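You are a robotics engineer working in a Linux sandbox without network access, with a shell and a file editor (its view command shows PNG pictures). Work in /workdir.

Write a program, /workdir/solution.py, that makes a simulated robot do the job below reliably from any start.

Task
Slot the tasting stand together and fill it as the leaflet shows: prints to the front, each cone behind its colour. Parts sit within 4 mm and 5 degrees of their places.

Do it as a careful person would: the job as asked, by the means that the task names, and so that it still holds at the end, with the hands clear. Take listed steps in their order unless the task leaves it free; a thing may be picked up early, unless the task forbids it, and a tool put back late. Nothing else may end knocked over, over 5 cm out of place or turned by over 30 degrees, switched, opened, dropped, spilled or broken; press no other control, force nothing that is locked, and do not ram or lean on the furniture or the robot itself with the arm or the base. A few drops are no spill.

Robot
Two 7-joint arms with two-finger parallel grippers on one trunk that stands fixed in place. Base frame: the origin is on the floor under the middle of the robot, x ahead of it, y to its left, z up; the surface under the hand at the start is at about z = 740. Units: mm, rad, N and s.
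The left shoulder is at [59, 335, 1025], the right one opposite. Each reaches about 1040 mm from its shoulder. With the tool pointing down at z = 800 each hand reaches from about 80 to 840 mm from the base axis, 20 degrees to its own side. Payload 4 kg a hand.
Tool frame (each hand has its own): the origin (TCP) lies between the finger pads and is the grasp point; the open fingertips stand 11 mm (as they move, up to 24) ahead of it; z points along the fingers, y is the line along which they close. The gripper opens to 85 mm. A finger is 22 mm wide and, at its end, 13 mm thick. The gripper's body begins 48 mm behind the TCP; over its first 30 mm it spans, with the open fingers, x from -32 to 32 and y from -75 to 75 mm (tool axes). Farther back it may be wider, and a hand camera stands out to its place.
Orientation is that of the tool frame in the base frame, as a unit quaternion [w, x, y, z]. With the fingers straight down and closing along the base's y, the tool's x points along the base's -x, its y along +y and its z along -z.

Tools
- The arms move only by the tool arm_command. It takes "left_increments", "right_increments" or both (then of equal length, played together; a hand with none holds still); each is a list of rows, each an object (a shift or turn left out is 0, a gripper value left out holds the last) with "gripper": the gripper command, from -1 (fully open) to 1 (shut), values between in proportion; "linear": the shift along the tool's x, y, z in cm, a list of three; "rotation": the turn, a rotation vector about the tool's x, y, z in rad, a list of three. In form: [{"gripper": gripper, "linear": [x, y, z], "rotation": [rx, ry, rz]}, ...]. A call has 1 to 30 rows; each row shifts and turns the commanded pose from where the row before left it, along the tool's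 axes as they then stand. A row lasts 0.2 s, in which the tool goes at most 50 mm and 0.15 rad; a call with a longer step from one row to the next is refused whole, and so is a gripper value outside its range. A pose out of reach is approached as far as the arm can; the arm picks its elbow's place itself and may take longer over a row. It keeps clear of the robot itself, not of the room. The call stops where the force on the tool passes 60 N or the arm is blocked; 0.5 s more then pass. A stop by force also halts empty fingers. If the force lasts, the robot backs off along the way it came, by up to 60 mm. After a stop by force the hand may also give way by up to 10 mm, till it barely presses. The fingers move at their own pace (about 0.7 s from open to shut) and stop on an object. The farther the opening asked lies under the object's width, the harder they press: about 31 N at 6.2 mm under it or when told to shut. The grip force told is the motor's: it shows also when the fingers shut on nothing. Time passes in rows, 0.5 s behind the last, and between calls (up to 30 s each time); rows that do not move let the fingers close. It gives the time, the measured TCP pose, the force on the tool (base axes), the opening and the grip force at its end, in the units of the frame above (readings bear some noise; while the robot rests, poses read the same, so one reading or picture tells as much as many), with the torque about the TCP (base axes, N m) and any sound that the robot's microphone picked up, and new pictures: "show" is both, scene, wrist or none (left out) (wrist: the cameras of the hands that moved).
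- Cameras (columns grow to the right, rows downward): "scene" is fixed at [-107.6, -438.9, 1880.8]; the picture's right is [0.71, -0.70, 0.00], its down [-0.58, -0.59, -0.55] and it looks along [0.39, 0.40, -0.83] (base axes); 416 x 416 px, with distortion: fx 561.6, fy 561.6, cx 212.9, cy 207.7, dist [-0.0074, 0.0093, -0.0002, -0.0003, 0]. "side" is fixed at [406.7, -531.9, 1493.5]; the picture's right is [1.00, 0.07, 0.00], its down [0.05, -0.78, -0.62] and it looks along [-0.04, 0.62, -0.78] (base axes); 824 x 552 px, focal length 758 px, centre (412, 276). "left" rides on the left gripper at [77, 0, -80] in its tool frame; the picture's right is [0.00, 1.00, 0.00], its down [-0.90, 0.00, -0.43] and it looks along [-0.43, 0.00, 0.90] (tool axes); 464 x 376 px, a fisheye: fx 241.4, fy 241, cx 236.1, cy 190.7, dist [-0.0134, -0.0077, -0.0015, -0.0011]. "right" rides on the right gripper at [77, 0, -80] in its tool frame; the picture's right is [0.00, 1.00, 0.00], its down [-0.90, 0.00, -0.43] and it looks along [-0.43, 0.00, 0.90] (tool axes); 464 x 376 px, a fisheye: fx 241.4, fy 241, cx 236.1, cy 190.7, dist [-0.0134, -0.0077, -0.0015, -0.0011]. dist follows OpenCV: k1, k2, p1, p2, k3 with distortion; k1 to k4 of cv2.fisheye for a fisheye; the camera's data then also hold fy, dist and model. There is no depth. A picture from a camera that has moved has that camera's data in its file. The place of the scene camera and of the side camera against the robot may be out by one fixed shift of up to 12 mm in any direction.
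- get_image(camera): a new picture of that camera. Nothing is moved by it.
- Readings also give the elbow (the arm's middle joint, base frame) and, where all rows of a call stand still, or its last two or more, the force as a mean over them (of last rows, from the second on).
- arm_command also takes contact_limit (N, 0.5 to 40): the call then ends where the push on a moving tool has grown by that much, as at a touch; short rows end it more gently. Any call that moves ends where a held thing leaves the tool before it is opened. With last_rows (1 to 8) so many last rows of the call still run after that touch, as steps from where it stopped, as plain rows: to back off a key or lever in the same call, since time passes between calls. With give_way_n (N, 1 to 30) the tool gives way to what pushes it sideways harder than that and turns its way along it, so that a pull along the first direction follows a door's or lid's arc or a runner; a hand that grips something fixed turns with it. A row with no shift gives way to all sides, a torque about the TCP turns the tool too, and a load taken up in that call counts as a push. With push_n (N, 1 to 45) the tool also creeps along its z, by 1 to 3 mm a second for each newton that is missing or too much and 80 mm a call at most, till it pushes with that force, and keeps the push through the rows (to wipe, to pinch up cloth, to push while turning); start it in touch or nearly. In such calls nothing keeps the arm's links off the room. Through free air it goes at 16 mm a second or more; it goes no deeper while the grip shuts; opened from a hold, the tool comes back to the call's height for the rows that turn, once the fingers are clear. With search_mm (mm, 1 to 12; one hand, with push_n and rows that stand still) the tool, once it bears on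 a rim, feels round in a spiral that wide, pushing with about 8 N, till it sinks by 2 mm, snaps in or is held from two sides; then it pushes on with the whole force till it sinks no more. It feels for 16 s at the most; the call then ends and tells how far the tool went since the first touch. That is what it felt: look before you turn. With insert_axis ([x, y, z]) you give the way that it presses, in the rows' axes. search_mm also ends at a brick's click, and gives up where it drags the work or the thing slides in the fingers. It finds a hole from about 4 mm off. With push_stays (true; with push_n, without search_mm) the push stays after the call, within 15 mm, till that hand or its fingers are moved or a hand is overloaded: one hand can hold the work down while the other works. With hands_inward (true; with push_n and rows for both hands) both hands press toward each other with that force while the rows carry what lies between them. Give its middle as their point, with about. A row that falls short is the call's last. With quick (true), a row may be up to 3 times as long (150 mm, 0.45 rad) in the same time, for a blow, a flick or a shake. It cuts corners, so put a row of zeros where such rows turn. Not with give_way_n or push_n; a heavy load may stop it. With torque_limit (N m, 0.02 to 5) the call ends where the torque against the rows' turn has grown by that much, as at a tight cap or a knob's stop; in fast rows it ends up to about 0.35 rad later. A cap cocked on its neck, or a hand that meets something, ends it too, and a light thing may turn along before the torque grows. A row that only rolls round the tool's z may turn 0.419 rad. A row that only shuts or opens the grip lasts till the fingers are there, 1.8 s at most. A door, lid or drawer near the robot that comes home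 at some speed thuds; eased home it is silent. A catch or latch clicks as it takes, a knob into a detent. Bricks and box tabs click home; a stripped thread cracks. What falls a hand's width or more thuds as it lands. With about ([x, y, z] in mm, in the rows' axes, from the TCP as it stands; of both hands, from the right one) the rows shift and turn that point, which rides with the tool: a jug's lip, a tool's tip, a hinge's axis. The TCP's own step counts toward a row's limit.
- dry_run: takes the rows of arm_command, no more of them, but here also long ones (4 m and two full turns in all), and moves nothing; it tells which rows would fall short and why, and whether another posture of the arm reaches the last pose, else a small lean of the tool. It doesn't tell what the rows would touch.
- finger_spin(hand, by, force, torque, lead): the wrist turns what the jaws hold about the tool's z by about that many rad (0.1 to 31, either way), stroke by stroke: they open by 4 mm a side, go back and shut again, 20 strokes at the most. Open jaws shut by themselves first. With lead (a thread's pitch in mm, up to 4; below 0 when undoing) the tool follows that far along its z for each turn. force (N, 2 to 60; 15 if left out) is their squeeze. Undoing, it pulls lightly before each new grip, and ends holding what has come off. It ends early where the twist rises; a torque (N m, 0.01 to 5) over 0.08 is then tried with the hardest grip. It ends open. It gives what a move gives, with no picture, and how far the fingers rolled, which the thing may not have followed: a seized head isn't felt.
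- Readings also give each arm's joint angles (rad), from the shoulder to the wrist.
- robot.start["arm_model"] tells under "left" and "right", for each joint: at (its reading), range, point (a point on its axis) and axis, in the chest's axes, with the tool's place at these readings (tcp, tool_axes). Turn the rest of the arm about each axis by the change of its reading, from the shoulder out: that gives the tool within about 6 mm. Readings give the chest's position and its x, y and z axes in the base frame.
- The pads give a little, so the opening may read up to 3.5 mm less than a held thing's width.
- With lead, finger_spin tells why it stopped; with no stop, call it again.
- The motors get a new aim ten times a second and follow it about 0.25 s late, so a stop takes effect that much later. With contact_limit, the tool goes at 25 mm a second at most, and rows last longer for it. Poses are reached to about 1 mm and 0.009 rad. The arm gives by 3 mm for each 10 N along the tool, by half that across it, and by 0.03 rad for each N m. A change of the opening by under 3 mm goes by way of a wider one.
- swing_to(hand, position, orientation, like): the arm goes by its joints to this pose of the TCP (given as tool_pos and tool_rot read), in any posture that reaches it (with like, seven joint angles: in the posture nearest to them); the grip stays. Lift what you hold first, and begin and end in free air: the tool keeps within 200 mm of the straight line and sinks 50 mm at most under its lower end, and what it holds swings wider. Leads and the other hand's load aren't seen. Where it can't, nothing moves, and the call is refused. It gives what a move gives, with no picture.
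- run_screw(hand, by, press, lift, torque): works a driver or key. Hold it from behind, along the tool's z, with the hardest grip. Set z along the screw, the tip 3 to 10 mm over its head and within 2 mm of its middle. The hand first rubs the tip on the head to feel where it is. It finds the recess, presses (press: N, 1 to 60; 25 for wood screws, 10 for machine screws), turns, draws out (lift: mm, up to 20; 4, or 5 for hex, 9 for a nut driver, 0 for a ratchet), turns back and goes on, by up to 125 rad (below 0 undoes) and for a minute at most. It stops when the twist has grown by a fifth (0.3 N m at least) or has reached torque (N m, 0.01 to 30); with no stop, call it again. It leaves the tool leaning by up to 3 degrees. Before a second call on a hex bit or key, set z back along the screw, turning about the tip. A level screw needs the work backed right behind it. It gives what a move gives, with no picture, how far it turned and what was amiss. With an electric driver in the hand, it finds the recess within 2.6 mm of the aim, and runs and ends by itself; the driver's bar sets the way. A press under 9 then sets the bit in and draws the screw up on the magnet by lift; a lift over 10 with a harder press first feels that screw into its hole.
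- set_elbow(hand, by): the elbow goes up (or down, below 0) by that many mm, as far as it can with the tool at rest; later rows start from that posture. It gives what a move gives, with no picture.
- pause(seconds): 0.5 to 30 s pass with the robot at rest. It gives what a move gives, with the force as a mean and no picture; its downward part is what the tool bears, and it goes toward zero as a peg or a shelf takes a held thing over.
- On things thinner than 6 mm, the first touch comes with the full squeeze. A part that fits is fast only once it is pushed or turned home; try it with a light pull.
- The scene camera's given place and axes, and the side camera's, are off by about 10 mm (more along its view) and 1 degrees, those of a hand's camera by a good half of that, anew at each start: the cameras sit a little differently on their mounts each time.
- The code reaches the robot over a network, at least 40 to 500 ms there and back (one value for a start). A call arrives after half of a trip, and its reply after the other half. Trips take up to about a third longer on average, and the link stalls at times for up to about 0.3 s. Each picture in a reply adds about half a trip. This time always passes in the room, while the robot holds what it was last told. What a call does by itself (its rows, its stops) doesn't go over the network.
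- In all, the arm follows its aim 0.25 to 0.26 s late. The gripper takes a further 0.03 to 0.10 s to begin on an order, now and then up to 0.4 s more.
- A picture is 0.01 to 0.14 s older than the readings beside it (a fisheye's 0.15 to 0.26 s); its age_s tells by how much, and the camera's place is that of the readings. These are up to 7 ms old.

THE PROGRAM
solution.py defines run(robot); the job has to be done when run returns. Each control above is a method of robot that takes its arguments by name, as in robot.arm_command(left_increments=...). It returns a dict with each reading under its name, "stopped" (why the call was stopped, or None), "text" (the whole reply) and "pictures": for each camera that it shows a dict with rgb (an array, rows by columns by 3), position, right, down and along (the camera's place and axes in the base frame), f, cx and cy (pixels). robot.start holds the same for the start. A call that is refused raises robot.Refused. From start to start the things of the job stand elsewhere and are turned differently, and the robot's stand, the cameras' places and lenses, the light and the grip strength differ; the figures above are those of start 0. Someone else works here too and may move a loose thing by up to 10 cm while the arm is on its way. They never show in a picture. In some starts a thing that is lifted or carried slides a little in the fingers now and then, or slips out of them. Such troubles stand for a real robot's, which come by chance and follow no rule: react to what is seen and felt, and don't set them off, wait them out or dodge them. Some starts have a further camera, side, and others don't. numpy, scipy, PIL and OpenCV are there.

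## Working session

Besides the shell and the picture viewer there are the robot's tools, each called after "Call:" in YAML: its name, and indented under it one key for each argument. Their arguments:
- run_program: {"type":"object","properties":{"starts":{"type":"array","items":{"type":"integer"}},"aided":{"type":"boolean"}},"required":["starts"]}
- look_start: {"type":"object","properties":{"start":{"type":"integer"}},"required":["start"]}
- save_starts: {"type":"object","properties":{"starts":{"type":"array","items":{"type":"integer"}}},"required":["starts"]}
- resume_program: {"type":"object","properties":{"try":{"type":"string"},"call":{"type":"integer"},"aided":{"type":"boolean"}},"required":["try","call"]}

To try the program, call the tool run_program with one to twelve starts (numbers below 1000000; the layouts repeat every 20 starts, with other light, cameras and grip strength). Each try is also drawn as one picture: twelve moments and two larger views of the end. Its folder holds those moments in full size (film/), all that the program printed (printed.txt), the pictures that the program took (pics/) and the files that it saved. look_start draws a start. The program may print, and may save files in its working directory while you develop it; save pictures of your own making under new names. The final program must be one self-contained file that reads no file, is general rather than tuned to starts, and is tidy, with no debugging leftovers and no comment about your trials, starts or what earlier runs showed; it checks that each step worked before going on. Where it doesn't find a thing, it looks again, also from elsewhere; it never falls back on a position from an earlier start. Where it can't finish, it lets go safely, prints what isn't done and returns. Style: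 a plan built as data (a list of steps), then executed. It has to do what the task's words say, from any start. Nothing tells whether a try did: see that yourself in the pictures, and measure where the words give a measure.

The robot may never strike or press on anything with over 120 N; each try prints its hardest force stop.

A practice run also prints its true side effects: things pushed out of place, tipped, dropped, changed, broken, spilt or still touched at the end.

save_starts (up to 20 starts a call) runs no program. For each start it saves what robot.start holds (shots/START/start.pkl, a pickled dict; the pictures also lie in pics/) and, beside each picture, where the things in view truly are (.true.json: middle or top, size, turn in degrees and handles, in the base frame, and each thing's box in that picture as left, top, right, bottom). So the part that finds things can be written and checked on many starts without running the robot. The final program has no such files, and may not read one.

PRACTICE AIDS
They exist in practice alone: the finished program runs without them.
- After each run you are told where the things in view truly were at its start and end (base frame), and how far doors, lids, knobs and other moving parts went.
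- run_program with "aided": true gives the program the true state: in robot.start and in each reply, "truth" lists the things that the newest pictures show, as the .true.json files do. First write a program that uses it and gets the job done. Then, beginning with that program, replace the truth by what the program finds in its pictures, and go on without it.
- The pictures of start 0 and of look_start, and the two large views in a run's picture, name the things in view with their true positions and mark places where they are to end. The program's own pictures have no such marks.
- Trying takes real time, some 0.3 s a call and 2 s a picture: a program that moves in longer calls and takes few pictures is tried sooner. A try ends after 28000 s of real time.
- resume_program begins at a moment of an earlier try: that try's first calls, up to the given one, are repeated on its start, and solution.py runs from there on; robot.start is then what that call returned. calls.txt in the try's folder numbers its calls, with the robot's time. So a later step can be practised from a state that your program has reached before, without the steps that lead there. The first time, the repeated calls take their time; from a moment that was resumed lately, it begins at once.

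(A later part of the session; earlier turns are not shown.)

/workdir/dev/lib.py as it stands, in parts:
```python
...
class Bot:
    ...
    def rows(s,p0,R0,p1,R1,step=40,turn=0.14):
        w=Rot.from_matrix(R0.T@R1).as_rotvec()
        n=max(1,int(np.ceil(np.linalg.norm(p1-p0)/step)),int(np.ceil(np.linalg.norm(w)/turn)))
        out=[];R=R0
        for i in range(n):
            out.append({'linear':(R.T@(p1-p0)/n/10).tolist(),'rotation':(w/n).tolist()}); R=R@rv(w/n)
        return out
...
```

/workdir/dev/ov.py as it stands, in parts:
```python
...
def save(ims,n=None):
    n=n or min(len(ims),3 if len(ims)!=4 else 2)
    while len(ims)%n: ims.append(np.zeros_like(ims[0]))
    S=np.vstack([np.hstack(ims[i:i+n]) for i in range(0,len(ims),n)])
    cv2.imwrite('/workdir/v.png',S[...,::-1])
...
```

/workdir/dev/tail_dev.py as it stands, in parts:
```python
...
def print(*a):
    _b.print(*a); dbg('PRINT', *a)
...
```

Call:
run_program:
  starts: [73,74,75,76,77,78,79,80,81,82,83,84]

```text
start 73: the program ran to its end; ended at 966 s after 367 calls; force stops 0; side effects: none; picture: runs/042_start73/film.png
truly, at the start (base frame, mm): stand plinth middle [553.0, -5.0, 752.0], turned -90.0 degrees; side board middle [562.0, 300.0, 795.0], turned -88.0 degrees; side board middle [604.0, 301.0, 795.0], turned -88.0 degrees; label rail middle [520.0, 299.0, 771.0], turned -88.0 degrees; sign board middle [646.0, 302.0, 813.0], turned -88.0 degrees; cone shelf middle [368.0, 283.0, 757.0], turned -83.0 degrees; red sample cone middle [542.0, -275.0, 806.0], turned -84.0 degrees; yellow sample cone middle [391.0, -291.0, 806.0], turned -84.0 degrees; green sample cone middle [618.0, -266.0, 806.0], turned -84.0 degrees; blue sample cone middle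 [467.0, -283.0, 806.0], turned -84.0 degrees; toothpick pot middle [353.0, 22.0, 769.0], turned 137.0 degrees; shelf rest middle [368.0, 283.0, 747.0], turned -83.0 degrees; board rest middle [583.0, 300.0, 752.0], turned -88.0 degrees; cone carrier middle [504.0, -279.0, 782.0], turned -84.0 degrees; seed jar middle [421.0, 500.0, 763.0], turned -90.0 degrees; jar lid middle [521.0, 500.0, 746.0], turned 90.0 degrees
truly, at the end (base frame, mm): stand plinth middle [553.0, -5.0, 752.0], turned -90.0 degrees; side board middle [571.0, -120.0, 798.0], turned 0.0 degrees; side board middle [571.0, 110.0, 798.0], turned 0.0 degrees; label rail middle [521.0, -5.0, 824.0], turned -90.0 degrees; sign board middle [621.0, -5.0, 866.0], turned -90.0 degrees; cone shelf middle [571.0, -5.0, 842.0], turned -90.0 degrees; red sample cone middle [571.0, 75.0, 826.0], turned 15.0 degrees; yellow sample cone middle [571.0, 22.0, 826.0], turned 30.0 degrees; green sample cone middle [571.0, -31.0, 826.0], turned 30.0 degrees; blue sample cone middle [571.0, -84.0, 826.0], turned 16.0 degrees; toothpick pot middle [487.0, -76.0, 777.0], turned -88.0 degrees; pink snack pot middle [380.0, 610.0, 765.0], turned -88.0 degrees; red scrap tray middle [389.0, -725.0, 751.0], turned -90.0 degrees; seed jar middle [421.0, 500.0, 763.0], turned -90.0 degrees; press arm middle [566.0, -595.0, 827.0], turned -90.0 degrees; teal snack pot middle [493.0, 610.0, 765.0], turned -94.0 degrees
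The stand is built and filled.

start 74: the program ran to its end; ended at 891 s after 318 calls; force stops 0; side effects: none; picture: runs/042_start74/film.png
truly, at the start (base frame, mm): stand plinth middle [450.0, -17.0, 752.0], turned -93.0 degrees; side board middle [453.0, 283.0, 795.0], turned -101.0 degrees; side board middle [494.0, 276.0, 795.0], turned -101.0 degrees; label rail middle [411.0, 291.0, 771.0], turned -101.0 degrees; sign board middle [535.0, 268.0, 813.0], turned -101.0 degrees; cone shelf middle [270.0, 205.0, 757.0], turned -96.0 degrees; red sample cone middle [466.0, -249.0, 806.0], turned -79.0 degrees; yellow sample cone middle [317.0, -277.0, 806.0], turned -79.0 degrees; green sample cone middle [540.0, -234.0, 806.0], turned -79.0 degrees; blue sample cone middle [391.0, -263.0, 806.0], turned -79.0 degrees; toothpick pot middle [287.0, 8.0, 769.0], turned -93.0 degrees; cone carrier middle [429.0, -256.0, 782.0], turned -79.0 degrees; board rest middle [473.0, 280.0, 752.0], turned -101.0 degrees; leaflet middle [695.0, -20.0, 873.0], turned -90.0 degrees; shelf rest middle [270.0, 205.0, 747.0], turned -96.0 degrees; cover knob middle [506.0, 500.0, 753.0], turned 90.0 degrees
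truly, at the end (base frame, mm): stand plinth middle [450.0, -17.0, 752.0], turned -93.0 degrees; side board middle [463.0, -134.0, 798.0], turned -3.0 degrees; side board middle [474.0, 96.0, 798.0], turned 177.0 degrees; label rail middle [418.0, -16.0, 824.0], turned -93.0 degrees; sign board middle [518.0, -21.0, 866.0], turned -93.0 degrees; cone shelf middle [469.0, -19.0, 842.0], turned -93.0 degrees; red sample cone middle [473.0, 61.0, 826.0], turned -48.0 degrees; yellow sample cone middle [470.0, 8.0, 826.0], turned 57.0 degrees; green sample cone middle [467.0, -45.0, 826.0], turned 27.0 degrees; blue sample cone middle [465.0, -98.0, 826.0], turned 56.0 degrees; toothpick pot middle [382.0, -84.0, 777.0], turned 33.0 degrees; press arm middle [466.0, -595.0, 827.0], turned -90.0 degrees; pink snack pot middle [280.0, 610.0, 765.0], turned -88.0 degrees; cloth cover middle [466.0, -610.0, 798.0], turned -90.0 degrees; red snack pot middle [280.0, 723.0, 765.0], turned -87.0 degrees; teal snack pot middle [393.0, 610.0, 765.0], turned -94.0 degrees
The stand is built and filled.

start 75: the program ran to its end; ended at 873 s after 336 calls; force stops 0; side effects: none; picture: runs/042_start75/film.png
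truly, at the start (base frame, mm): stand plinth middle [463.0, -10.0, 752.0], turned -88.0 degrees; side board middle [419.0, 277.0, 795.0], turned -91.0 degrees; side board middle [461.0, 277.0, 795.0], turned -91.0 degrees; label rail middle [377.0, 278.0, 771.0], turned -91.0 degrees; sign board middle [503.0, 276.0, 813.0], turned -91.0 degrees; cone shelf middle [300.0, 295.0, 757.0], turned -86.0 degrees; red sample cone middle [444.0, -228.0, 806.0], turned -77.0 degrees; yellow sample cone middle [296.0, -261.0, 806.0], turned -77.0 degrees; green sample cone middle [519.0, -211.0, 806.0], turned -77.0 degrees; blue sample cone middle [370.0, -245.0, 806.0], turned -77.0 degrees; toothpick pot middle [310.0, 0.0, 769.0], turned 57.0 degrees; cone carrier middle [407.0, -236.0, 782.0], turned -77.0 degrees; board rest middle [440.0, 277.0, 752.0], turned -91.0 degrees; shelf rest middle [300.0, 295.0, 747.0], turned -86.0 degrees; leaflet middle [701.0, -23.0, 873.0], turned -91.0 degrees; burnt heating bar middle [286.0, -445.0, 756.0], turned -90.0 degrees
truly, at the end (base frame, mm): stand plinth middle [463.0, -10.0, 752.0], turned -88.0 degrees; side board middle [486.0, -125.0, 798.0], turned 2.0 degrees; side board middle [478.0, 105.0, 798.0], turned -178.0 degrees; label rail middle [432.0, -11.0, 824.0], turned -88.0 degrees; sign board middle [532.0, -8.0, 866.0], turned -88.0 degrees; cone shelf middle [482.0, -9.0, 842.0], turned -88.0 degrees; red sample cone middle [479.0, 70.0, 826.0], turned -43.0 degrees; yellow sample cone middle [482.0, 18.0, 826.0], turned 93.0 degrees; green sample cone middle [483.0, -36.0, 826.0], turned 32.0 degrees; blue sample cone middle [485.0, -88.0, 826.0], turned 18.0 degrees; toothpick pot middle [400.0,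 -83.0, 777.0], turned -151.0 degrees; press arm middle [466.0, -595.0, 827.0], turned -90.0 degrees; pink snack pot middle [280.0, 610.0, 765.0], turned -88.0 degrees; cloth cover middle [466.0, -610.0, 798.0], turned -90.0 degrees; teal snack pot middle [393.0, 609.0, 765.0], turned -94.0 degrees; red scrap tray middle [289.0, -725.0, 751.0], turned -90.0 degrees
The stand is built and filled.

start 76: the program ran to its end; ended at 1043 s after 359 calls; force stops 0; side effects: none; picture: runs/042_start76/film.png
truly, at the start (base frame, mm): stand plinth middle [594.0, -20.0, 752.0], turned -32.0 degrees; side board middle [613.0, 311.0, 795.0], turned -81.0 degrees; side board middle [654.0, 318.0, 795.0], turned -81.0 degrees; label rail middle [572.0, 304.0, 771.0], turned -81.0 degrees; sign board middle [696.0, 325.0, 813.0], turned -81.0 degrees; cone shelf middle [474.0, 292.0, 757.0], turned -89.0 degrees; red sample cone middle [625.0, -245.0, 806.0], turned -90.0 degrees; yellow sample cone middle [473.0, -245.0, 806.0], turned -90.0 degrees; green sample cone middle [701.0, -246.0, 806.0], turned -90.0 degrees; blue sample cone middle [549.0, -245.0, 806.0], turned -90.0 degrees; toothpick pot middle [445.0, -342.0, 769.0], turned -176.0 degrees; shelf rest middle [474.0, 292.0, 747.0], turned -89.0 degrees; cone carrier middle [587.0, -245.0, 782.0], turned -90.0 degrees; board rest middle [634.0, 314.0, 752.0], turned -81.0 degrees; burnt heating bar middle [486.0, -445.0, 756.0], turned -90.0 degrees; card rest middle [486.0, -445.0, 746.0], turned -90.0 degrees
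truly, at the end (base frame, mm): stand plinth middle [594.0, -20.0, 752.0], turned -32.0 degrees; side board middle [701.0, -65.0, 798.0], turned 58.0 degrees; side board middle [506.0, 56.0, 798.0], turned -122.0 degrees; label rail middle [577.0, -47.0, 824.0], turned -32.0 degrees; sign board middle [630.0, 38.0, 866.0], turned -32.0 degrees; cone shelf middle [604.0, -4.0, 842.0], turned -32.0 degrees; red sample cone middle [537.0, 37.0, 826.0], turned 13.0 degrees; yellow sample cone middle [581.0, 10.0, 826.0], turned 73.0 degrees; green sample cone middle [627.0, -19.0, 826.0], turned -1.0 degrees; blue sample cone middle [672.0, -46.0, 826.0], turned 28.0 degrees; toothpick pot middle [619.0, -112.0, 777.0], turned -27.0 degrees; pink snack pot middle [480.0, 610.0, 765.0], turned -88.0 degrees; red snack pot middle [480.0, 722.0, 765.0], turned -87.0 degrees; red scrap tray middle [489.0, -725.0, 751.0], turned -90.0 degrees; seed jar middle [521.0, 500.0, 763.0], turned -90.0 degrees; blue snack pot middle [480.0, 833.0, 765.0], turned -94.0 degrees
The stand is built and filled.

start 77: the program ran to its end; ended at 1049 s after 380 calls; force stops 0; side effects: none; picture: runs/042_start77/film.png
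truly, at the start (base frame, mm): stand plinth middle [458.0, -7.0, 752.0], turned -89.0 degrees; side board middle [418.0, 290.0, 795.0], turned -93.0 degrees; side board middle [460.0, 288.0, 795.0], turned -93.0 degrees; label rail middle [376.0, 293.0, 771.0], turned -93.0 degrees; sign board middle [502.0, 286.0, 813.0], turned -93.0 degrees; cone shelf middle [260.0, 257.0, 757.0], turned -97.0 degrees; red sample cone middle [412.0, -252.0, 806.0], turned -107.0 degrees; yellow sample cone middle [266.0, -208.0, 806.0], turned -107.0 degrees; green sample cone middle [484.0, -275.0, 806.0], turned -107.0 degrees; blue sample cone middle [339.0, -230.0, 806.0], turned -107.0 degrees; toothpick pot middle [328.0, 75.0, 769.0], turned -49.0 degrees; cone carrier middle [375.0, -241.0, 782.0], turned -107.0 degrees; board rest middle [439.0, 289.0, 752.0], turned -93.0 degrees; leaflet middle [676.0, -28.0, 873.0], turned -89.0 degrees; shelf rest middle [260.0, 257.0, 747.0], turned -97.0 degrees
truly, at the end (base frame, mm): stand plinth middle [458.0, -7.0, 752.0], turned -89.0 degrees; side board middle [479.0, -122.0, 798.0], turned -179.0 degrees; side board middle [474.0, 108.0, 798.0], turned 1.0 degrees; label rail middle [426.0, -8.0, 824.0], turned -89.0 degrees; sign board middle [526.0, -6.0, 866.0], turned -89.0 degrees; cone shelf middle [477.0, -6.0, 842.0], turned -89.0 degrees; red sample cone middle [475.0, 74.0, 826.0], turned -89.0 degrees; yellow sample cone middle [476.0, 20.0, 826.0], turned -105.0 degrees; green sample cone middle [477.0, -34.0, 825.0], turned -97.0 degrees; blue sample cone middle [478.0, -86.0, 826.0], turned -30.0 degrees; toothpick pot middle [394.0, -78.0, 777.0], turned -93.0 degrees; press arm middle [466.0, -595.0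, 827.0], turned -90.0 degrees; pink snack pot middle [280.0, 610.0, 765.0], turned -88.0 degrees; cloth cover middle [466.0, -610.0, 798.0], turned -90.0 degrees; red snack pot middle [280.0, 722.0, 765.0], turned -87.0 degrees; teal snack pot middle [393.0, 609.0, 765.0], turned -94.0 degrees
The stand is built and filled.

start 78: the program ran to its end; ended at 1017 s after 351 calls; force stops 0; side effects: none; picture: runs/042_start78/film.png
truly, at the start (base frame, mm): stand plinth middle [458.0, 31.0, 752.0], turned 81.0 degrees; side board middle [456.0, 350.0, 795.0], turned -98.0 degrees; side board middle [498.0, 344.0, 795.0], turned -98.0 degrees; label rail middle [415.0, 356.0, 771.0], turned -98.0 degrees; sign board middle [540.0, 338.0, 813.0], turned -98.0 degrees; cone shelf middle [296.0, 331.0, 757.0], turned -105.0 degrees; red sample cone middle [411.0, -200.0, 806.0], turned -94.0 degrees; yellow sample cone middle [259.0, -189.0, 806.0], turned -94.0 degrees; green sample cone middle [486.0, -205.0, 806.0], turned -94.0 degrees; blue sample cone middle [335.0, -195.0, 806.0], turned -94.0 degrees; toothpick pot middle [240.0, 34.0, 769.0], turned 78.0 degrees; cone carrier middle [373.0, -197.0, 782.0], turned -94.0 degrees; leaflet middle [694.0, -3.0, 873.0], turned -90.0 degrees; board rest middle [477.0, 347.0, 752.0], turned -98.0 degrees; shelf rest middle [296.0, 331.0, 747.0], turned -105.0 degrees; burnt heating bar middle [286.0, -395.0, 756.0], turned -90.0 degrees
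truly, at the end (base frame, mm): stand plinth middle [458.0, 31.0, 752.0], turned 81.0 degrees; side board middle [422.0, -80.0, 798.0], turned -9.0 degrees; side board middle [457.0, 147.0, 798.0], turned -8.0 degrees; label rail middle [489.0, 27.0, 824.0], turned 81.0 degrees; sign board middle [391.0, 41.0, 866.0], turned 81.0 degrees; cone shelf middle [440.0, 34.0, 842.0], turned -99.0 degrees; red sample cone middle [428.0, -45.0, 826.0], turned -98.0 degrees; yellow sample cone middle [436.0, 8.0, 826.0], turned -113.0 degrees; green sample cone middle [443.0, 60.0, 826.0], turned -98.0 degrees; blue sample cone middle [452.0, 113.0, 826.0], turned -67.0 degrees; toothpick pot middle [533.0, 91.0, 777.0], turned -156.0 degrees; press arm middle [466.0, -545.0, 827.0], turned -90.0 degrees; pink snack pot middle [280.0, 660.0, 765.0], turned -88.0 degrees; seed jar middle [321.0, 550.0, 763.0], turned -90.0 degrees; teal snack pot middle [393.0, 659.0, 765.0], turned -94.0 degrees; red scrap tray middle [289.0, -675.0, 751.0], turned -90.0 degrees
The stand is built and filled.

start 79: the program ran to its end; ended at 858 s after 328 calls; force stops 0; side effects: none; picture: runs/042_start79/film.png
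truly, at the start (base frame, mm): stand plinth middle [538.0, -20.0, 752.0], turned -90.0 degrees; side board middle [534.0, 323.0, 795.0], turned -90.0 degrees; side board middle [576.0, 323.0, 795.0], turned -90.0 degrees; label rail middle [492.0, 324.0, 771.0], turned -90.0 degrees; sign board middle [618.0, 323.0, 813.0], turned -90.0 degrees; cone shelf middle [362.0, 299.0, 757.0], turned -95.0 degrees; red sample cone middle [523.0, -271.0, 806.0], turned -92.0 degrees; yellow sample cone middle [371.0, -264.0, 806.0], turned -92.0 degrees; green sample cone middle [599.0, -274.0, 806.0], turned -92.0 degrees; blue sample cone middle [447.0, -268.0, 806.0], turned -92.0 degrees; toothpick pot middle [653.0, -192.0, 769.0], turned -179.0 degrees; cone carrier middle [485.0, -269.0, 782.0], turned -92.0 degrees; board rest middle [555.0, 323.0, 752.0], turned -90.0 degrees; burnt heating bar middle [386.0, -445.0, 756.0], turned -90.0 degrees; shelf rest middle [362.0, 299.0, 747.0], turned -95.0 degrees; card rest middle [386.0, -445.0, 746.0], turned -90.0 degrees
truly, at the end (base frame, mm): stand plinth middle [538.0, -20.0, 752.0], turned -90.0 degrees; side board middle [557.0, -135.0, 798.0], turned 0.0 degrees; side board middle [556.0, 95.0, 798.0], turned 0.0 degrees; label rail middle [506.0, -20.0, 824.0], turned -90.0 degrees; sign board middle [606.0, -19.0, 866.0], turned -90.0 degrees; cone shelf middle [556.0, -20.0, 842.0], turned -90.0 degrees; red sample cone middle [556.0, 60.0, 826.0], turned -91.0 degrees; yellow sample cone middle [556.0, 7.0, 826.0], turned 15.0 degrees; green sample cone middle [556.0, -46.0, 826.0], turned -90.0 degrees; blue sample cone middle [557.0, -99.0, 826.0], turned -105.0 degrees; toothpick pot middle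 [473.0, -91.0, 777.0], turned 122.0 degrees; pink snack pot middle [380.0, 610.0, 765.0], turned -88.0 degrees; red snack pot middle [380.0, 723.0, 765.0], turned -87.0 degrees; red scrap tray middle [389.0, -725.0, 751.0], turned -90.0 degrees; press arm middle [566.0, -595.0, 827.0], turned -90.0 degrees; seed jar middle [421.0, 500.0, 763.0], turned -90.0 degrees
The stand is built and filled.

start 80: the program ran to its end; ended at 903 s after 346 calls; force stops 0; side effects: none; picture: runs/042_start80/film.png
truly, at the start (base frame, mm): stand plinth middle [402.0, -10.0, 752.0], turned -92.0 degrees; side board middle [447.0, 304.0, 795.0], turned -75.0 degrees; side board middle [487.0, 315.0, 795.0], turned -75.0 degrees; label rail middle [406.0, 293.0, 771.0], turned -75.0 degrees; sign board middle [528.0, 326.0, 813.0], turned -75.0 degrees; cone shelf middle [261.0, 316.0, 757.0], turned -86.0 degrees; red sample cone middle [451.0, -218.0, 806.0], turned -83.0 degrees; yellow sample cone middle [300.0, -237.0, 806.0], turned -83.0 degrees; green sample cone middle [526.0, -209.0, 806.0], turned -83.0 degrees; blue sample cone middle [375.0, -228.0, 806.0], turned -83.0 degrees; toothpick pot middle [529.0, -5.0, 769.0], turned -116.0 degrees; cone carrier middle [413.0, -223.0, 782.0], turned -83.0 degrees; board rest middle [467.0, 309.0, 752.0], turned -75.0 degrees; leaflet middle [697.0, -15.0, 873.0], turned -92.0 degrees; shelf rest middle [261.0, 316.0, 747.0], turned -86.0 degrees; cover knob middle [506.0, 500.0, 753.0], turned 90.0 degrees
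truly, at the end (base frame, mm): stand plinth middle [402.0, -10.0, 752.0], turned -92.0 degrees; side board middle [417.0, -125.0, 798.0], turned -2.0 degrees; side board middle [424.0, 105.0, 798.0], turned 178.0 degrees; label rail middle [370.0, -8.0, 824.0], turned -92.0 degrees; sign board middle [470.0, -12.0, 866.0], turned -92.0 degrees; cone shelf middle [421.0, -10.0, 842.0], turned -92.0 degrees; red sample cone middle [423.0, 70.0, 826.0], turned -46.0 degrees; yellow sample cone middle [422.0, 16.0, 826.0], turned 44.0 degrees; green sample cone middle [420.0, -37.0, 826.0], turned 13.0 degrees; blue sample cone middle [419.0, -90.0, 826.0], turned -1.0 degrees; toothpick pot middle [334.0, -77.0, 777.0], turned 53.0 degrees; press arm middle [466.0, -595.0, 827.0], turned -90.0 degrees; pink snack pot middle [280.0, 610.0, 765.0], turned -88.0 degrees; red snack pot middle [280.0, 722.0, 765.0], turned -87.0 degrees; cloth cover middle [466.0, -610.0, 798.0], turned -90.0 degrees; teal snack pot middle [393.0, 609.0, 765.0], turned -94.0 degrees
The stand is built and filled.

start 81: the program ran to its end; ended at 836 s after 317 calls; force stops 0; side effects: none; picture: runs/042_start81/film.png
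truly, at the start (base frame, mm): stand plinth middle [550.0, -31.0, 752.0], turned -84.0 degrees; side board middle [539.0, 325.0, 795.0], turned -83.0 degrees; side board middle [581.0, 330.0, 795.0], turned -83.0 degrees; label rail middle [497.0, 320.0, 771.0], turned -83.0 degrees; sign board middle [622.0, 335.0, 813.0], turned -83.0 degrees; cone shelf middle [377.0, 233.0, 757.0], turned -102.0 degrees; red sample cone middle [544.0, -280.0, 806.0], turned -96.0 degrees; yellow sample cone middle [392.0, -264.0, 806.0], turned -96.0 degrees; green sample cone middle [619.0, -287.0, 806.0], turned -96.0 degrees; blue sample cone middle [468.0, -272.0, 806.0], turned -96.0 degrees; toothpick pot middle [404.0, -19.0, 769.0], turned 77.0 degrees; cone carrier middle [506.0, -276.0, 782.0], turned -96.0 degrees; shelf rest middle [377.0, 233.0, 747.0], turned -102.0 degrees; board rest middle [560.0, 328.0, 752.0], turned -83.0 degrees; burnt heating bar middle [386.0, -445.0, 756.0], turned -90.0 degrees; card rest middle [386.0, -445.0, 746.0], turned -90.0 degrees
truly, at the end (base frame, mm): stand plinth middle [549.0, -31.0, 752.0], turned -84.0 degrees; side board middle [579.0, -143.0, 798.0], turned -174.0 degrees; side board middle [555.0, 85.0, 798.0], turned -174.0 degrees; label rail middle [517.0, -34.0, 824.0], turned -84.0 degrees; sign board middle [617.0, -24.0, 866.0], turned -84.0 degrees; cone shelf middle [567.0, -28.0, 842.0], turned 96.0 degrees; red sample cone middle [558.0, 51.0, 826.0], turned -99.0 degrees; yellow sample cone middle [564.0, -2.0, 826.0], turned 20.0 degrees; green sample cone middle [569.0, -55.0, 826.0], turned -84.0 degrees; blue sample cone middle [575.0, -108.0, 826.0], turned -70.0 degrees; toothpick pot middle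 [490.0, -107.0, 777.0], turned 143.0 degrees; pink snack pot middle [380.0, 610.0, 765.0], turned -88.0 degrees; red scrap tray middle [389.0, -725.0, 751.0], turned -90.0 degrees; seed jar middle [421.0, 500.0, 763.0], turned -90.0 degrees; press arm middle [566.0, -595.0, 827.0], turned -90.0 degrees; teal snack pot middle [493.0, 610.0, 765.0], turned -94.0 degrees
The stand is built and filled.

start 82: the program ran to its end; ended at 883 s after 328 calls; force stops 0; side effects: none; picture: runs/042_start82/film.png
truly, at the start (base frame, mm): stand plinth middle [403.0, -38.0, 752.0], turned -88.0 degrees; side board middle [416.0, 313.0, 795.0], turned -101.0 degrees; side board middle [458.0, 305.0, 795.0], turned -101.0 degrees; label rail middle [375.0, 320.0, 771.0], turned -101.0 degrees; sign board middle [499.0, 297.0, 813.0], turned -101.0 degrees; cone shelf middle [256.0, 296.0, 757.0], turned -89.0 degrees; red sample cone middle [439.0, -255.0, 806.0], turned -94.0 degrees; yellow sample cone middle [288.0, -244.0, 806.0], turned -94.0 degrees; green sample cone middle [515.0, -261.0, 806.0], turned -94.0 degrees; blue sample cone middle [364.0, -250.0, 806.0], turned -94.0 degrees; toothpick pot middle [274.0, -112.0, 769.0], turned 26.0 degrees; cone carrier middle [402.0, -253.0, 782.0], turned -94.0 degrees; leaflet middle [679.0, -125.0, 873.0], turned -86.0 degrees; board rest middle [437.0, 309.0, 752.0], turned -101.0 degrees; press arm middle [466.0, -595.0, 827.0], turned -90.0 degrees; cloth cover middle [466.0, -610.0, 798.0], turned -90.0 degrees
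truly, at the end (base frame, mm): stand plinth middle [403.0, -38.0, 752.0], turned -88.0 degrees; side board middle [426.0, -153.0, 798.0], turned 2.0 degrees; side board middle [417.0, 77.0, 798.0], turned -178.0 degrees; label rail middle [371.0, -39.0, 824.0], turned -88.0 degrees; sign board middle [471.0, -36.0, 866.0], turned -88.0 degrees; cone shelf middle [421.0, -37.0, 842.0], turned -88.0 degrees; red sample cone middle [418.0, 43.0, 826.0], turned -88.0 degrees; yellow sample cone middle [421.0, -10.0, 826.0], turned 32.0 degrees; green sample cone middle [422.0, -64.0, 826.0], turned -88.0 degrees; blue sample cone middle [424.0, -116.0, 826.0], turned 2.0 degrees; toothpick pot middle [339.0, -111.0, 777.0], turned 118.0 degrees; press arm middle [466.0, -595.0, 827.0], turned -90.0 degrees; pink snack pot middle [280.0, 610.0, 765.0], turned -88.0 degrees; cloth cover middle [466.0, -610.0, 798.0], turned -90.0 degrees; red snack pot middle [280.0, 723.0, 765.0], turned -87.0 degrees; teal snack pot middle [393.0, 610.0, 765.0], turned -94.0 degrees
The stand is built and filled.

start 83: the program ran to its end; ended at 768 s after 313 calls; force stops 0; side effects: none; picture: runs/042_start83/film.png
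truly, at the start (base frame, mm): stand plinth middle [580.0, -62.0, 752.0], turned -86.0 degrees; side board middle [571.0, 259.0, 795.0], turned -83.0 degrees; side board middle [612.0, 265.0, 795.0], turned -83.0 degrees; label rail middle [529.0, 254.0, 771.0], turned -83.0 degrees; sign board middle [654.0, 270.0, 813.0], turned -83.0 degrees; cone shelf middle [429.0, 227.0, 757.0], turned -87.0 degrees; red sample cone middle [596.0, -308.0, 806.0], turned -98.0 degrees; yellow sample cone middle [446.0, -288.0, 806.0], turned -98.0 degrees; green sample cone middle [672.0, -318.0, 806.0], turned -98.0 degrees; blue sample cone middle [521.0, -298.0, 806.0], turned -98.0 degrees; toothpick pot middle [391.0, -54.0, 769.0], turned -167.0 degrees; shelf rest middle [429.0, 227.0, 747.0], turned -87.0 degrees; board rest middle [592.0, 262.0, 752.0], turned -83.0 degrees; cone carrier middle [559.0, -303.0, 782.0], turned -98.0 degrees; seed jar middle [471.0, 450.0, 763.0], turned -90.0 degrees; jar lid middle [571.0, 450.0, 746.0], turned 90.0 degrees
truly, at the end (base frame, mm): stand plinth middle [580.0, -63.0, 752.0], turned -86.0 degrees; side board middle [607.0, -176.0, 798.0], turned -176.0 degrees; side board middle [591.0, 53.0, 798.0], turned 4.0 degrees; label rail middle [549.0, -65.0, 824.0], turned -86.0 degrees; sign board middle [649.0, -58.0, 866.0], turned -86.0 degrees; cone shelf middle [599.0, -61.0, 842.0], turned -86.0 degrees; red sample cone middle [593.0, 19.0, 826.0], turned -86.0 degrees; yellow sample cone middle [597.0, -34.0, 826.0], turned -71.0 degrees; green sample cone middle [601.0, -88.0, 826.0], turned -87.0 degrees; blue sample cone middle [605.0, -140.0, 825.0], turned -93.0 degrees; toothpick pot middle [520.0, -136.0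, 777.0], turned -104.0 degrees; red snack pot middle [430.0, 673.0, 765.0], turned -87.0 degrees; pink snack pot middle [430.0, 560.0, 765.0], turned -88.0 degrees; blue snack pot middle [430.0, 784.0, 765.0], turned -94.0 degrees; burnt heating bar middle [436.0, -495.0, 756.0], turned -90.0 degrees; red scrap tray middle [439.0, -775.0, 751.0], turned -90.0 degrees
The stand is built and filled.

start 84: the program ran to its end; ended at 837 s after 329 calls; force stops 0; side effects: none; picture: runs/042_start84/film.png
truly, at the start (base frame, mm): stand plinth middle [502.0, -74.0, 752.0], turned -98.0 degrees; side board middle [482.0, 262.0, 795.0], turned -92.0 degrees; side board middle [524.0, 261.0, 795.0], turned -92.0 degrees; label rail middle [440.0, 263.0, 771.0], turned -92.0 degrees; sign board middle [566.0, 259.0, 813.0], turned -92.0 degrees; cone shelf middle [321.0, 263.0, 757.0], turned -81.0 degrees; red sample cone middle [467.0, -315.0, 806.0], turned -93.0 degrees; yellow sample cone middle [316.0, -308.0, 806.0], turned -93.0 degrees; green sample cone middle [543.0, -318.0, 806.0], turned -93.0 degrees; blue sample cone middle [392.0, -312.0, 806.0], turned -93.0 degrees; toothpick pot middle [323.0, -132.0, 769.0], turned 104.0 degrees; cone carrier middle [430.0, -313.0, 782.0], turned -93.0 degrees; board rest middle [503.0, 261.0, 752.0], turned -92.0 degrees; shelf rest middle [321.0, 263.0, 747.0], turned -81.0 degrees; burnt heating bar middle [336.0, -495.0, 756.0], turned -90.0 degrees; card rest middle [336.0, -495.0, 746.0], turned -90.0 degrees
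truly, at the end (base frame, mm): stand plinth middle [503.0, -75.0, 752.0], turned -97.0 degrees; side board middle [506.0, -191.0, 798.0], turned 173.0 degrees; side board middle [535.0, 37.0, 798.0], turned 173.0 degrees; label rail middle [471.0, -71.0, 824.0], turned -97.0 degrees; sign board middle [570.0, -83.0, 866.0], turned -97.0 degrees; cone shelf middle [520.0, -76.0, 842.0], turned -97.0 degrees; red sample cone middle [530.0, 3.0, 826.0], turned -52.0 degrees; yellow sample cone middle [524.0, -50.0, 825.0], turned 45.0 degrees; green sample cone middle [517.0, -103.0, 826.0], turned 22.0 degrees; blue sample cone middle [510.0, -156.0, 825.0], turned 30.0 degrees; toothpick pot middle [428.0, -136.0, 777.0], turned -63.0 degrees; cone carrier middle [429.0, -313.0, 782.0], turned -92.0 degrees; pink snack pot middle [330.0, 560.0, 765.0], turned -88.0 degrees; teal snack pot middle [443.0, 560.0, 765.0], turned -94.0 degrees; seed jar middle [371.0, 450.0, 763.0], turned -90.0 degrees; shelf rest middle [321.0, 263.0, 747.0], turned -81.0 degrees
The stand is built and filled.
```

```bash
cd /workdir; ls runs/042_start73; ls runs/042_start73/film | head -20; cat runs/042_start73/printed.txt; ls runs | tail -14
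```

```text
calls.txt
film
film.png
pics
printed.txt
solution.py
00_0s.png
01_45s.png
02_81s.png
03_117s.png
04_191s.png
05_243s.png
06_322s.png
07_402s.png
08_497s.png
09_630s.png
10_822s.png
11_966s.png
The stand is built and filled.
041_start60
041_start65
042_start73
042_start74
042_start75
042_start76
042_start77
042_start78
042_start79
042_start80
042_start81
042_start82
042_start83
042_start84
```

View /workdir/runs/042_start76/film.png

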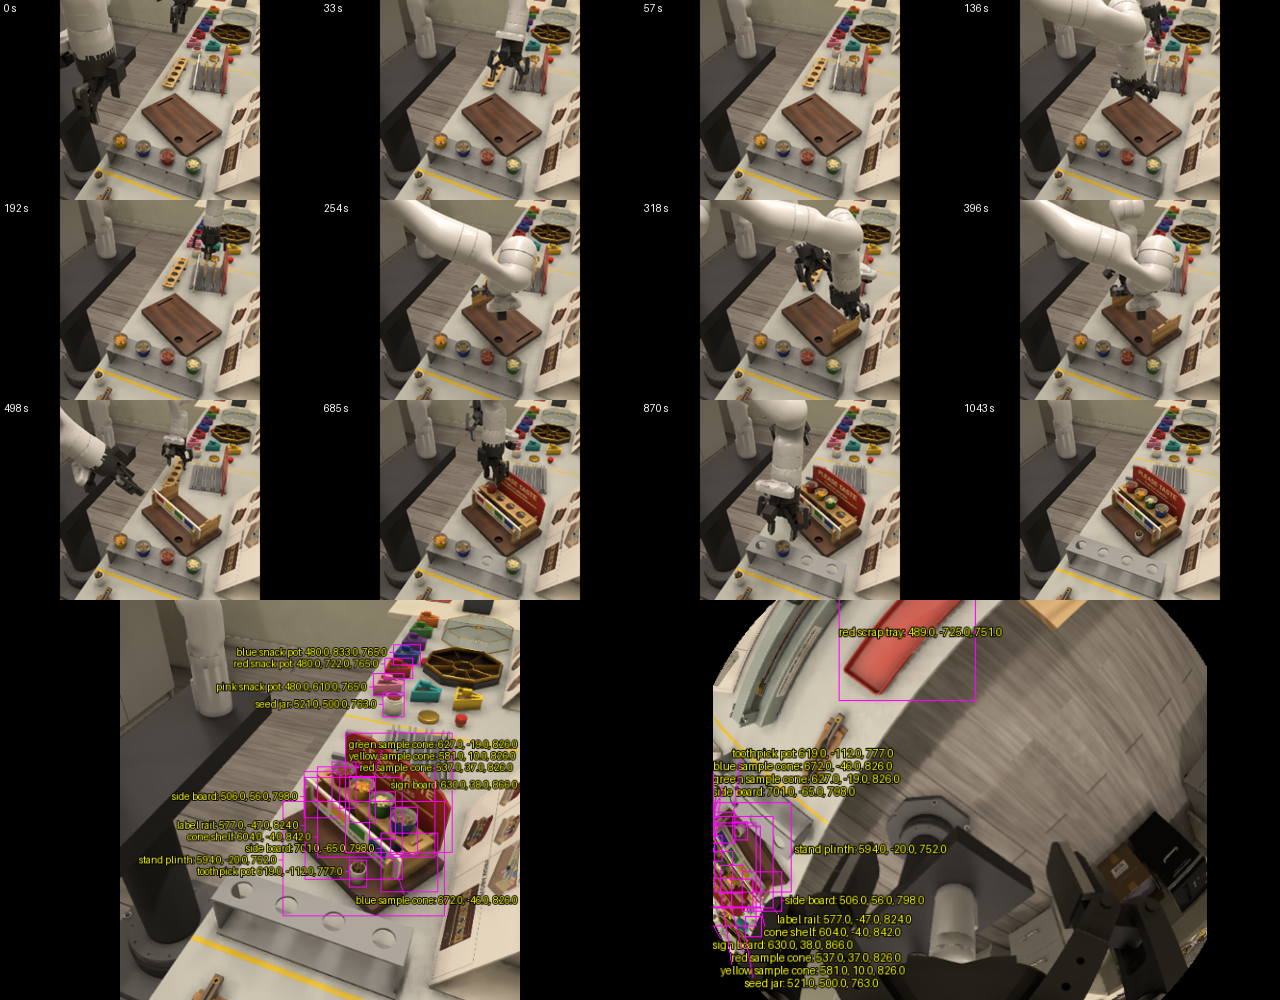

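```bash
cd /workdir/dev; cat > measure.py <<'E'
import numpy as np, sys
# plinth x y turn | side x y z turn (2) | rail | sign | shelf | red yellow green blue xyz | pot xyz
NAMES='side side rail sign shelf red yellow green blue pot'.split()
def check(start, rows):
    (px,py,_,pt),parts=rows[0],rows[1:]
    c,s=np.cos(np.radians(pt)),np.sin(np.radians(pt))
    want={'rail':(0,-31.5,824),'sign':(0,68.5,866),'shelf':(0,18.5,842),'red':(-79.5,18.5,826),'yellow':(-26.5,18.5,826),'green':(26.5,18.5,826),'blue':(79.5,18.5,826),'pot':(70,-65.7,777)}
    out=[]
    for n,p in zip(NAMES,parts):
        dx,dy=p[0]-px,p[1]-py; x,y=c*dx+s*dy,-s*dx+c*dy
        w=(np.sign(x)*115,18.5,798) if n=='side' else want[n]
        d=np.linalg.norm(np.array([x,y,p[2]])-w)
        a=0
        if n in('rail','sign'): a=abs((p[3]-pt+180)%360-180)
        if n=='shelf': a=abs((p[3]-pt+90)%180-90)
        if n=='side': a=abs((p[3]-pt-90+90)%180-90)
        out.append((d,a,n))
    print(start,'worst %.1f mm (%s), %.0f deg'%(max(out)[0],max(out)[2],max(o[1] for o in out)))
for line in sys.stdin:
    if line.strip():
        k,*r=line.split('|'); check(k.strip(),[[float(v) for v in x.split()] for x in r])
E
python3 measure.py <<'E'
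73|553 -5 752 -90|571 -120 798 0|571 110 798 0|521 -5 824 -90|621 -5 866 -90|571 -5 842 -90|571 75 826|571 22 826|571 -31 826|571 -84 826|487 -76 777
74|450 -17 752 -93|463 -134 798 -3|474 96 798 177|418 -16 824 -93|518 -21 866 -93|469 -19 842 -93|473 61 826|470 8 826|467 -45 826|465 -98 826|382 -84 777
75|463 -10 752 -88|486 -125 798 2|478 105 798 -178|432 -11 824 -88|532 -8 866 -88|482 -9 842 -88|479 70 826|482 18 826|483 -36 826|485 -88 826|400 -83 777
76|594 -20 752 -32|701 -65 798 58|506 56 798 -122|577 -47 824 -32|630 38 866 -32|604 -4 842 -32|537 37 826|581 10 826|627 -19 826|672 -46 826|619 -112 777
77|458 -7 752 -89|479 -122 798 -179|474 108 798 1|426 -8 824 -89|526 -6 866 -89|477 -6 842 -89|475 74 826|476 20 826|477 -34 825|478 -86 826|394 -78 777
78|458 31 752 81|422 -80 798 -9|457 147 798 -8|489 27 824 81|391 41 866 81|440 34 842 -99|428 -45 826|436 8 826|443 60 826|452 113 826|533 91 777
79|538 -20 752 -90|557 -135 798 0|556 95 798 0|506 -20 824 -90|606 -19 866 -90|556 -20 842 -90|556 60 826|556 7 826|556 -46 826|557 -99 826|473 -91 777
80|402 -10 752 -92|417 -125 798 -2|424 105 798 178|370 -8 824 -92|470 -12 866 -92|421 -10 842 -92|423 70 826|422 16 826|420 -37 826|419 -90 826|334 -77 777
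81|549 -31 752 -84|579 -143 798 -174|555 85 798 -174|517 -34 824 -84|617 -24 866 -84|567 -28 842 96|558 51 826|564 -2 826|569 -55 826|575 -108 826|490 -107 777
82|403 -38 752 -88|426 -153 798 2|417 77 798 -178|371 -39 824 -88|471 -36 866 -88|421 -37 842 -88|418 43 826|421 -10 826|422 -64 826|424 -116 826|339 -111 777
83|580 -63 752 -86|607 -176 798 -176|591 53 798 4|549 -65 824 -86|649 -58 866 -86|599 -61 842 -86|593 19 826|597 -34 826|601 -88 826|605 -140 825|520 -136 777
84|503 -75 752 -97|506 -191 798 173|535 37 798 173|471 -71 824 -97|570 -83 866 -97|520 -76 842 -97|530 3 826|524 -50 825|517 -103 826|510 -156 825|428 -136 777
E
python3 - <<'E'
from PIL import Image, ImageDraw
import glob
ims=[]
for s in range(73,85):
    f=sorted(glob.glob(f'/workdir/runs/042_start{s}/film/*.png'))[-1]
    im=Image.open(f).convert('RGB'); w,h=im.size
    im=im.crop((int(w*.3),int(h*.25),int(w*.95),int(h*.9))).resize((400,400),Image.LANCZOS)
    ImageDraw.Draw(im).text((4,4),str(s),fill=(255,255,0)); ims.append(im)
sheet=Image.new('RGB',(1600,1200))
for i,im in enumerate(ims): sheet.paste(im,(i%4*400,i//4*400))
sheet.save('/workdir/dev/ends042.png'); print(w,h)
E
head -30 /workdir/runs/042_start77/calls.txt | cut -c1-220
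```

```text
73 worst 1.0 mm (pot), 0 deg
74 worst 1.4 mm (pot), 0 deg
75 worst 1.7 mm (yellow), 0 deg
76 worst 1.0 mm (red), 0 deg
77 worst 1.3 mm (green), 0 deg
78 worst 1.4 mm (pot), 1 deg
79 worst 1.2 mm (pot), 0 deg
80 worst 1.3 mm (blue), 0 deg
81 worst 1.5 mm (red), 0 deg
82 worst 1.2 mm (red), 0 deg
83 worst 1.7 mm (blue), 0 deg
84 worst 2.0 mm (blue), 0 deg
640 400
1 1.1 s arm_command
2 2.1 s arm_command
3 3.7 s arm_command
4 4.8 s arm_command
5 6.4 s arm_command
6 7.5 s arm_command
7 15.3 s arm_command
8 16.3 s arm_command
9 19.3 s arm_command
10 20.4 s arm_command
11 25.0 s arm_command
12 26.1 s arm_command
13 30.2 s arm_command
14 31.2 s arm_command
15 33.9 s arm_command
16 35.0 s arm_command
17 39.3 s arm_command
18 40.3 s arm_command
19 46.6 s arm_command
20 52.9 s swing_to
21 59.9 s arm_command
22 61.2 s arm_command
23 62.3 s arm_command
24 69.3 s arm_command
25 72.2 s arm_command
26 73.3 s arm_command
27 77.3 s arm_command
28 78.4 s arm_command
29 81.0 s arm_command
30 82.1 s arm_command
```

View /workdir/dev/ends042.png

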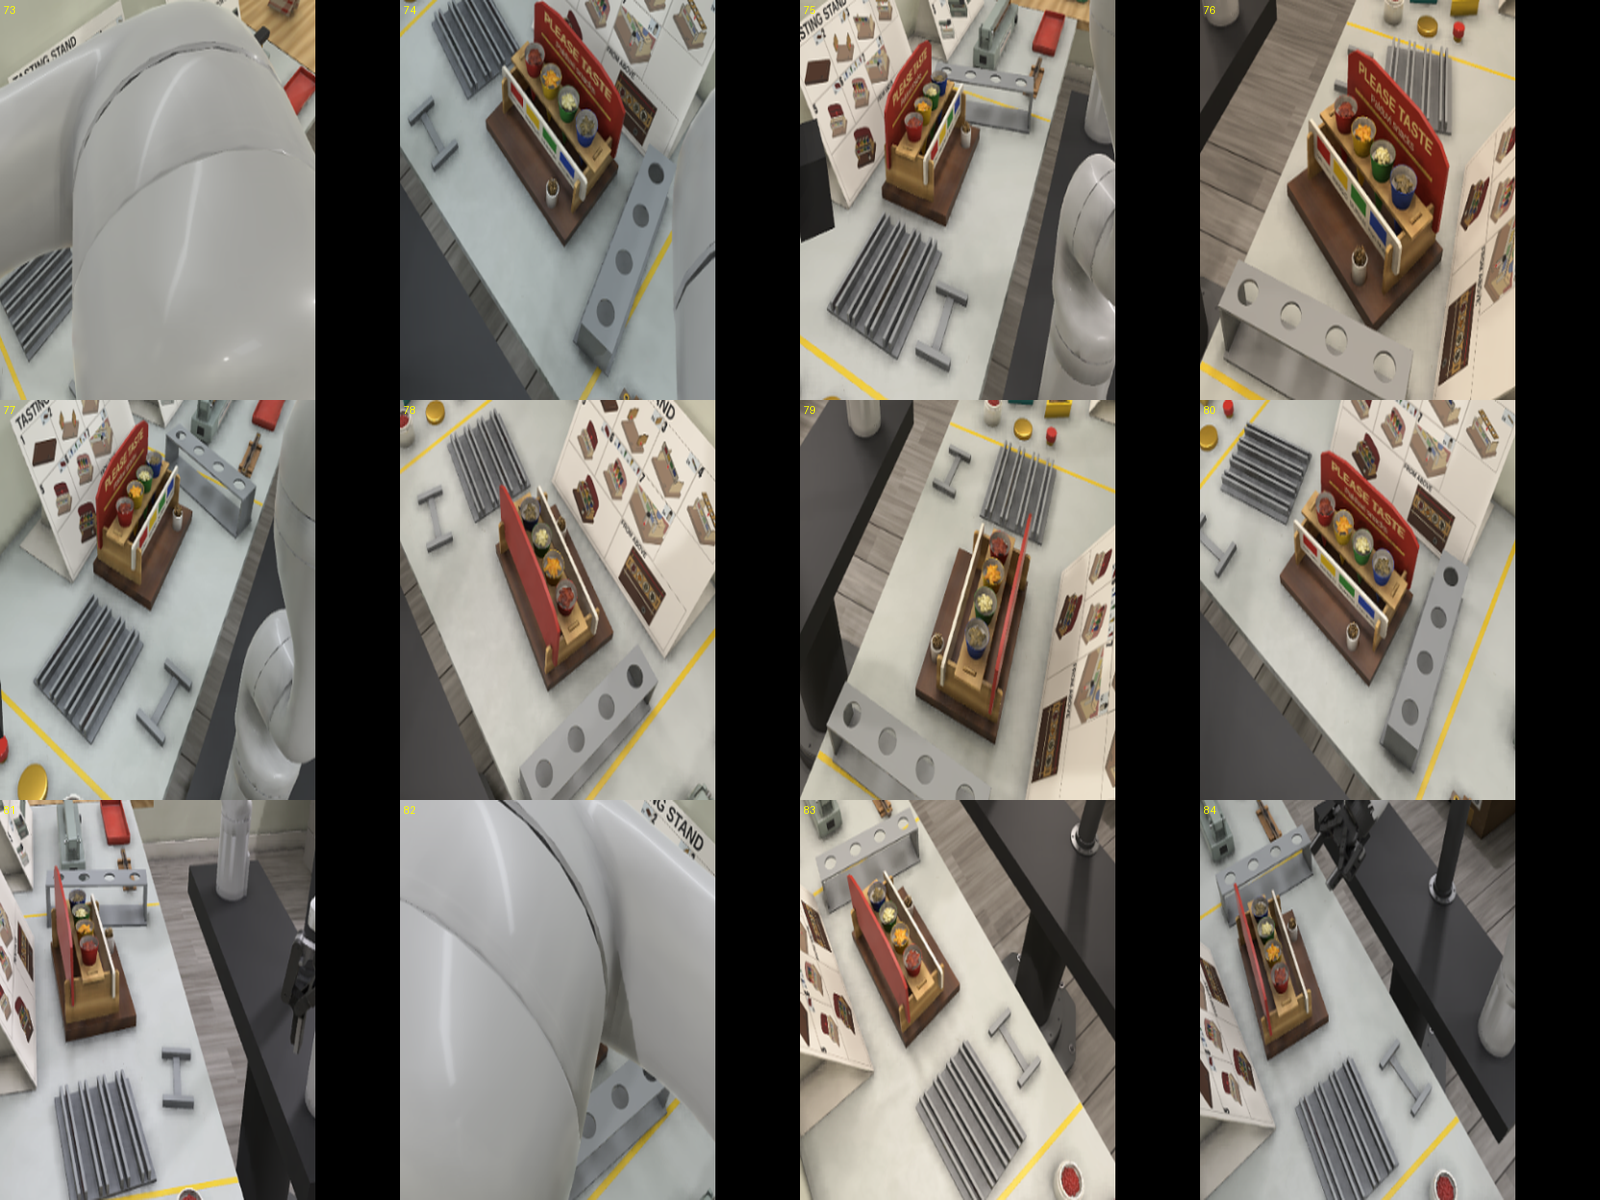

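```bash
cd /workdir/dev; python3 - <<'E'
from PIL import Image, ImageDraw
import glob
ims=[]
for s in (73,82):
    fs=sorted(glob.glob(f'/workdir/runs/042_start{s}/pics/*.png'))
    print(s,len(fs),fs[-2:])
    for f in fs[-2:]:
        im=Image.open(f).convert('RGB').resize((696,564),Image.LANCZOS); ImageDraw.Draw(im).text((4,4),str(s),fill=(255,255,0)); ims.append(im)
sheet=Image.new('RGB',(1392,1128))
for i,im in enumerate(ims): sheet.paste(im,(i%2*696,i//2*564))
sheet.save('/workdir/dev/ends042b.png')
E
for s in $(seq 73 84); do echo -n "$s: "; ls ../runs/042_start$s/pics/*.png | wc -l; done
```

```text
73 104 ['/workdir/runs/042_start73/pics/406_right.png', '/workdir/runs/042_start73/pics/411_right.png']
82 98 ['/workdir/runs/042_start82/pics/368_right.png', '/workdir/runs/042_start82/pics/372_right.png']
73: 104
74: 98
75: 98
76: 106
77: 106
78: 102
79: 98
80: 100
81: 98
82: 98
83: 98
84: 98
```

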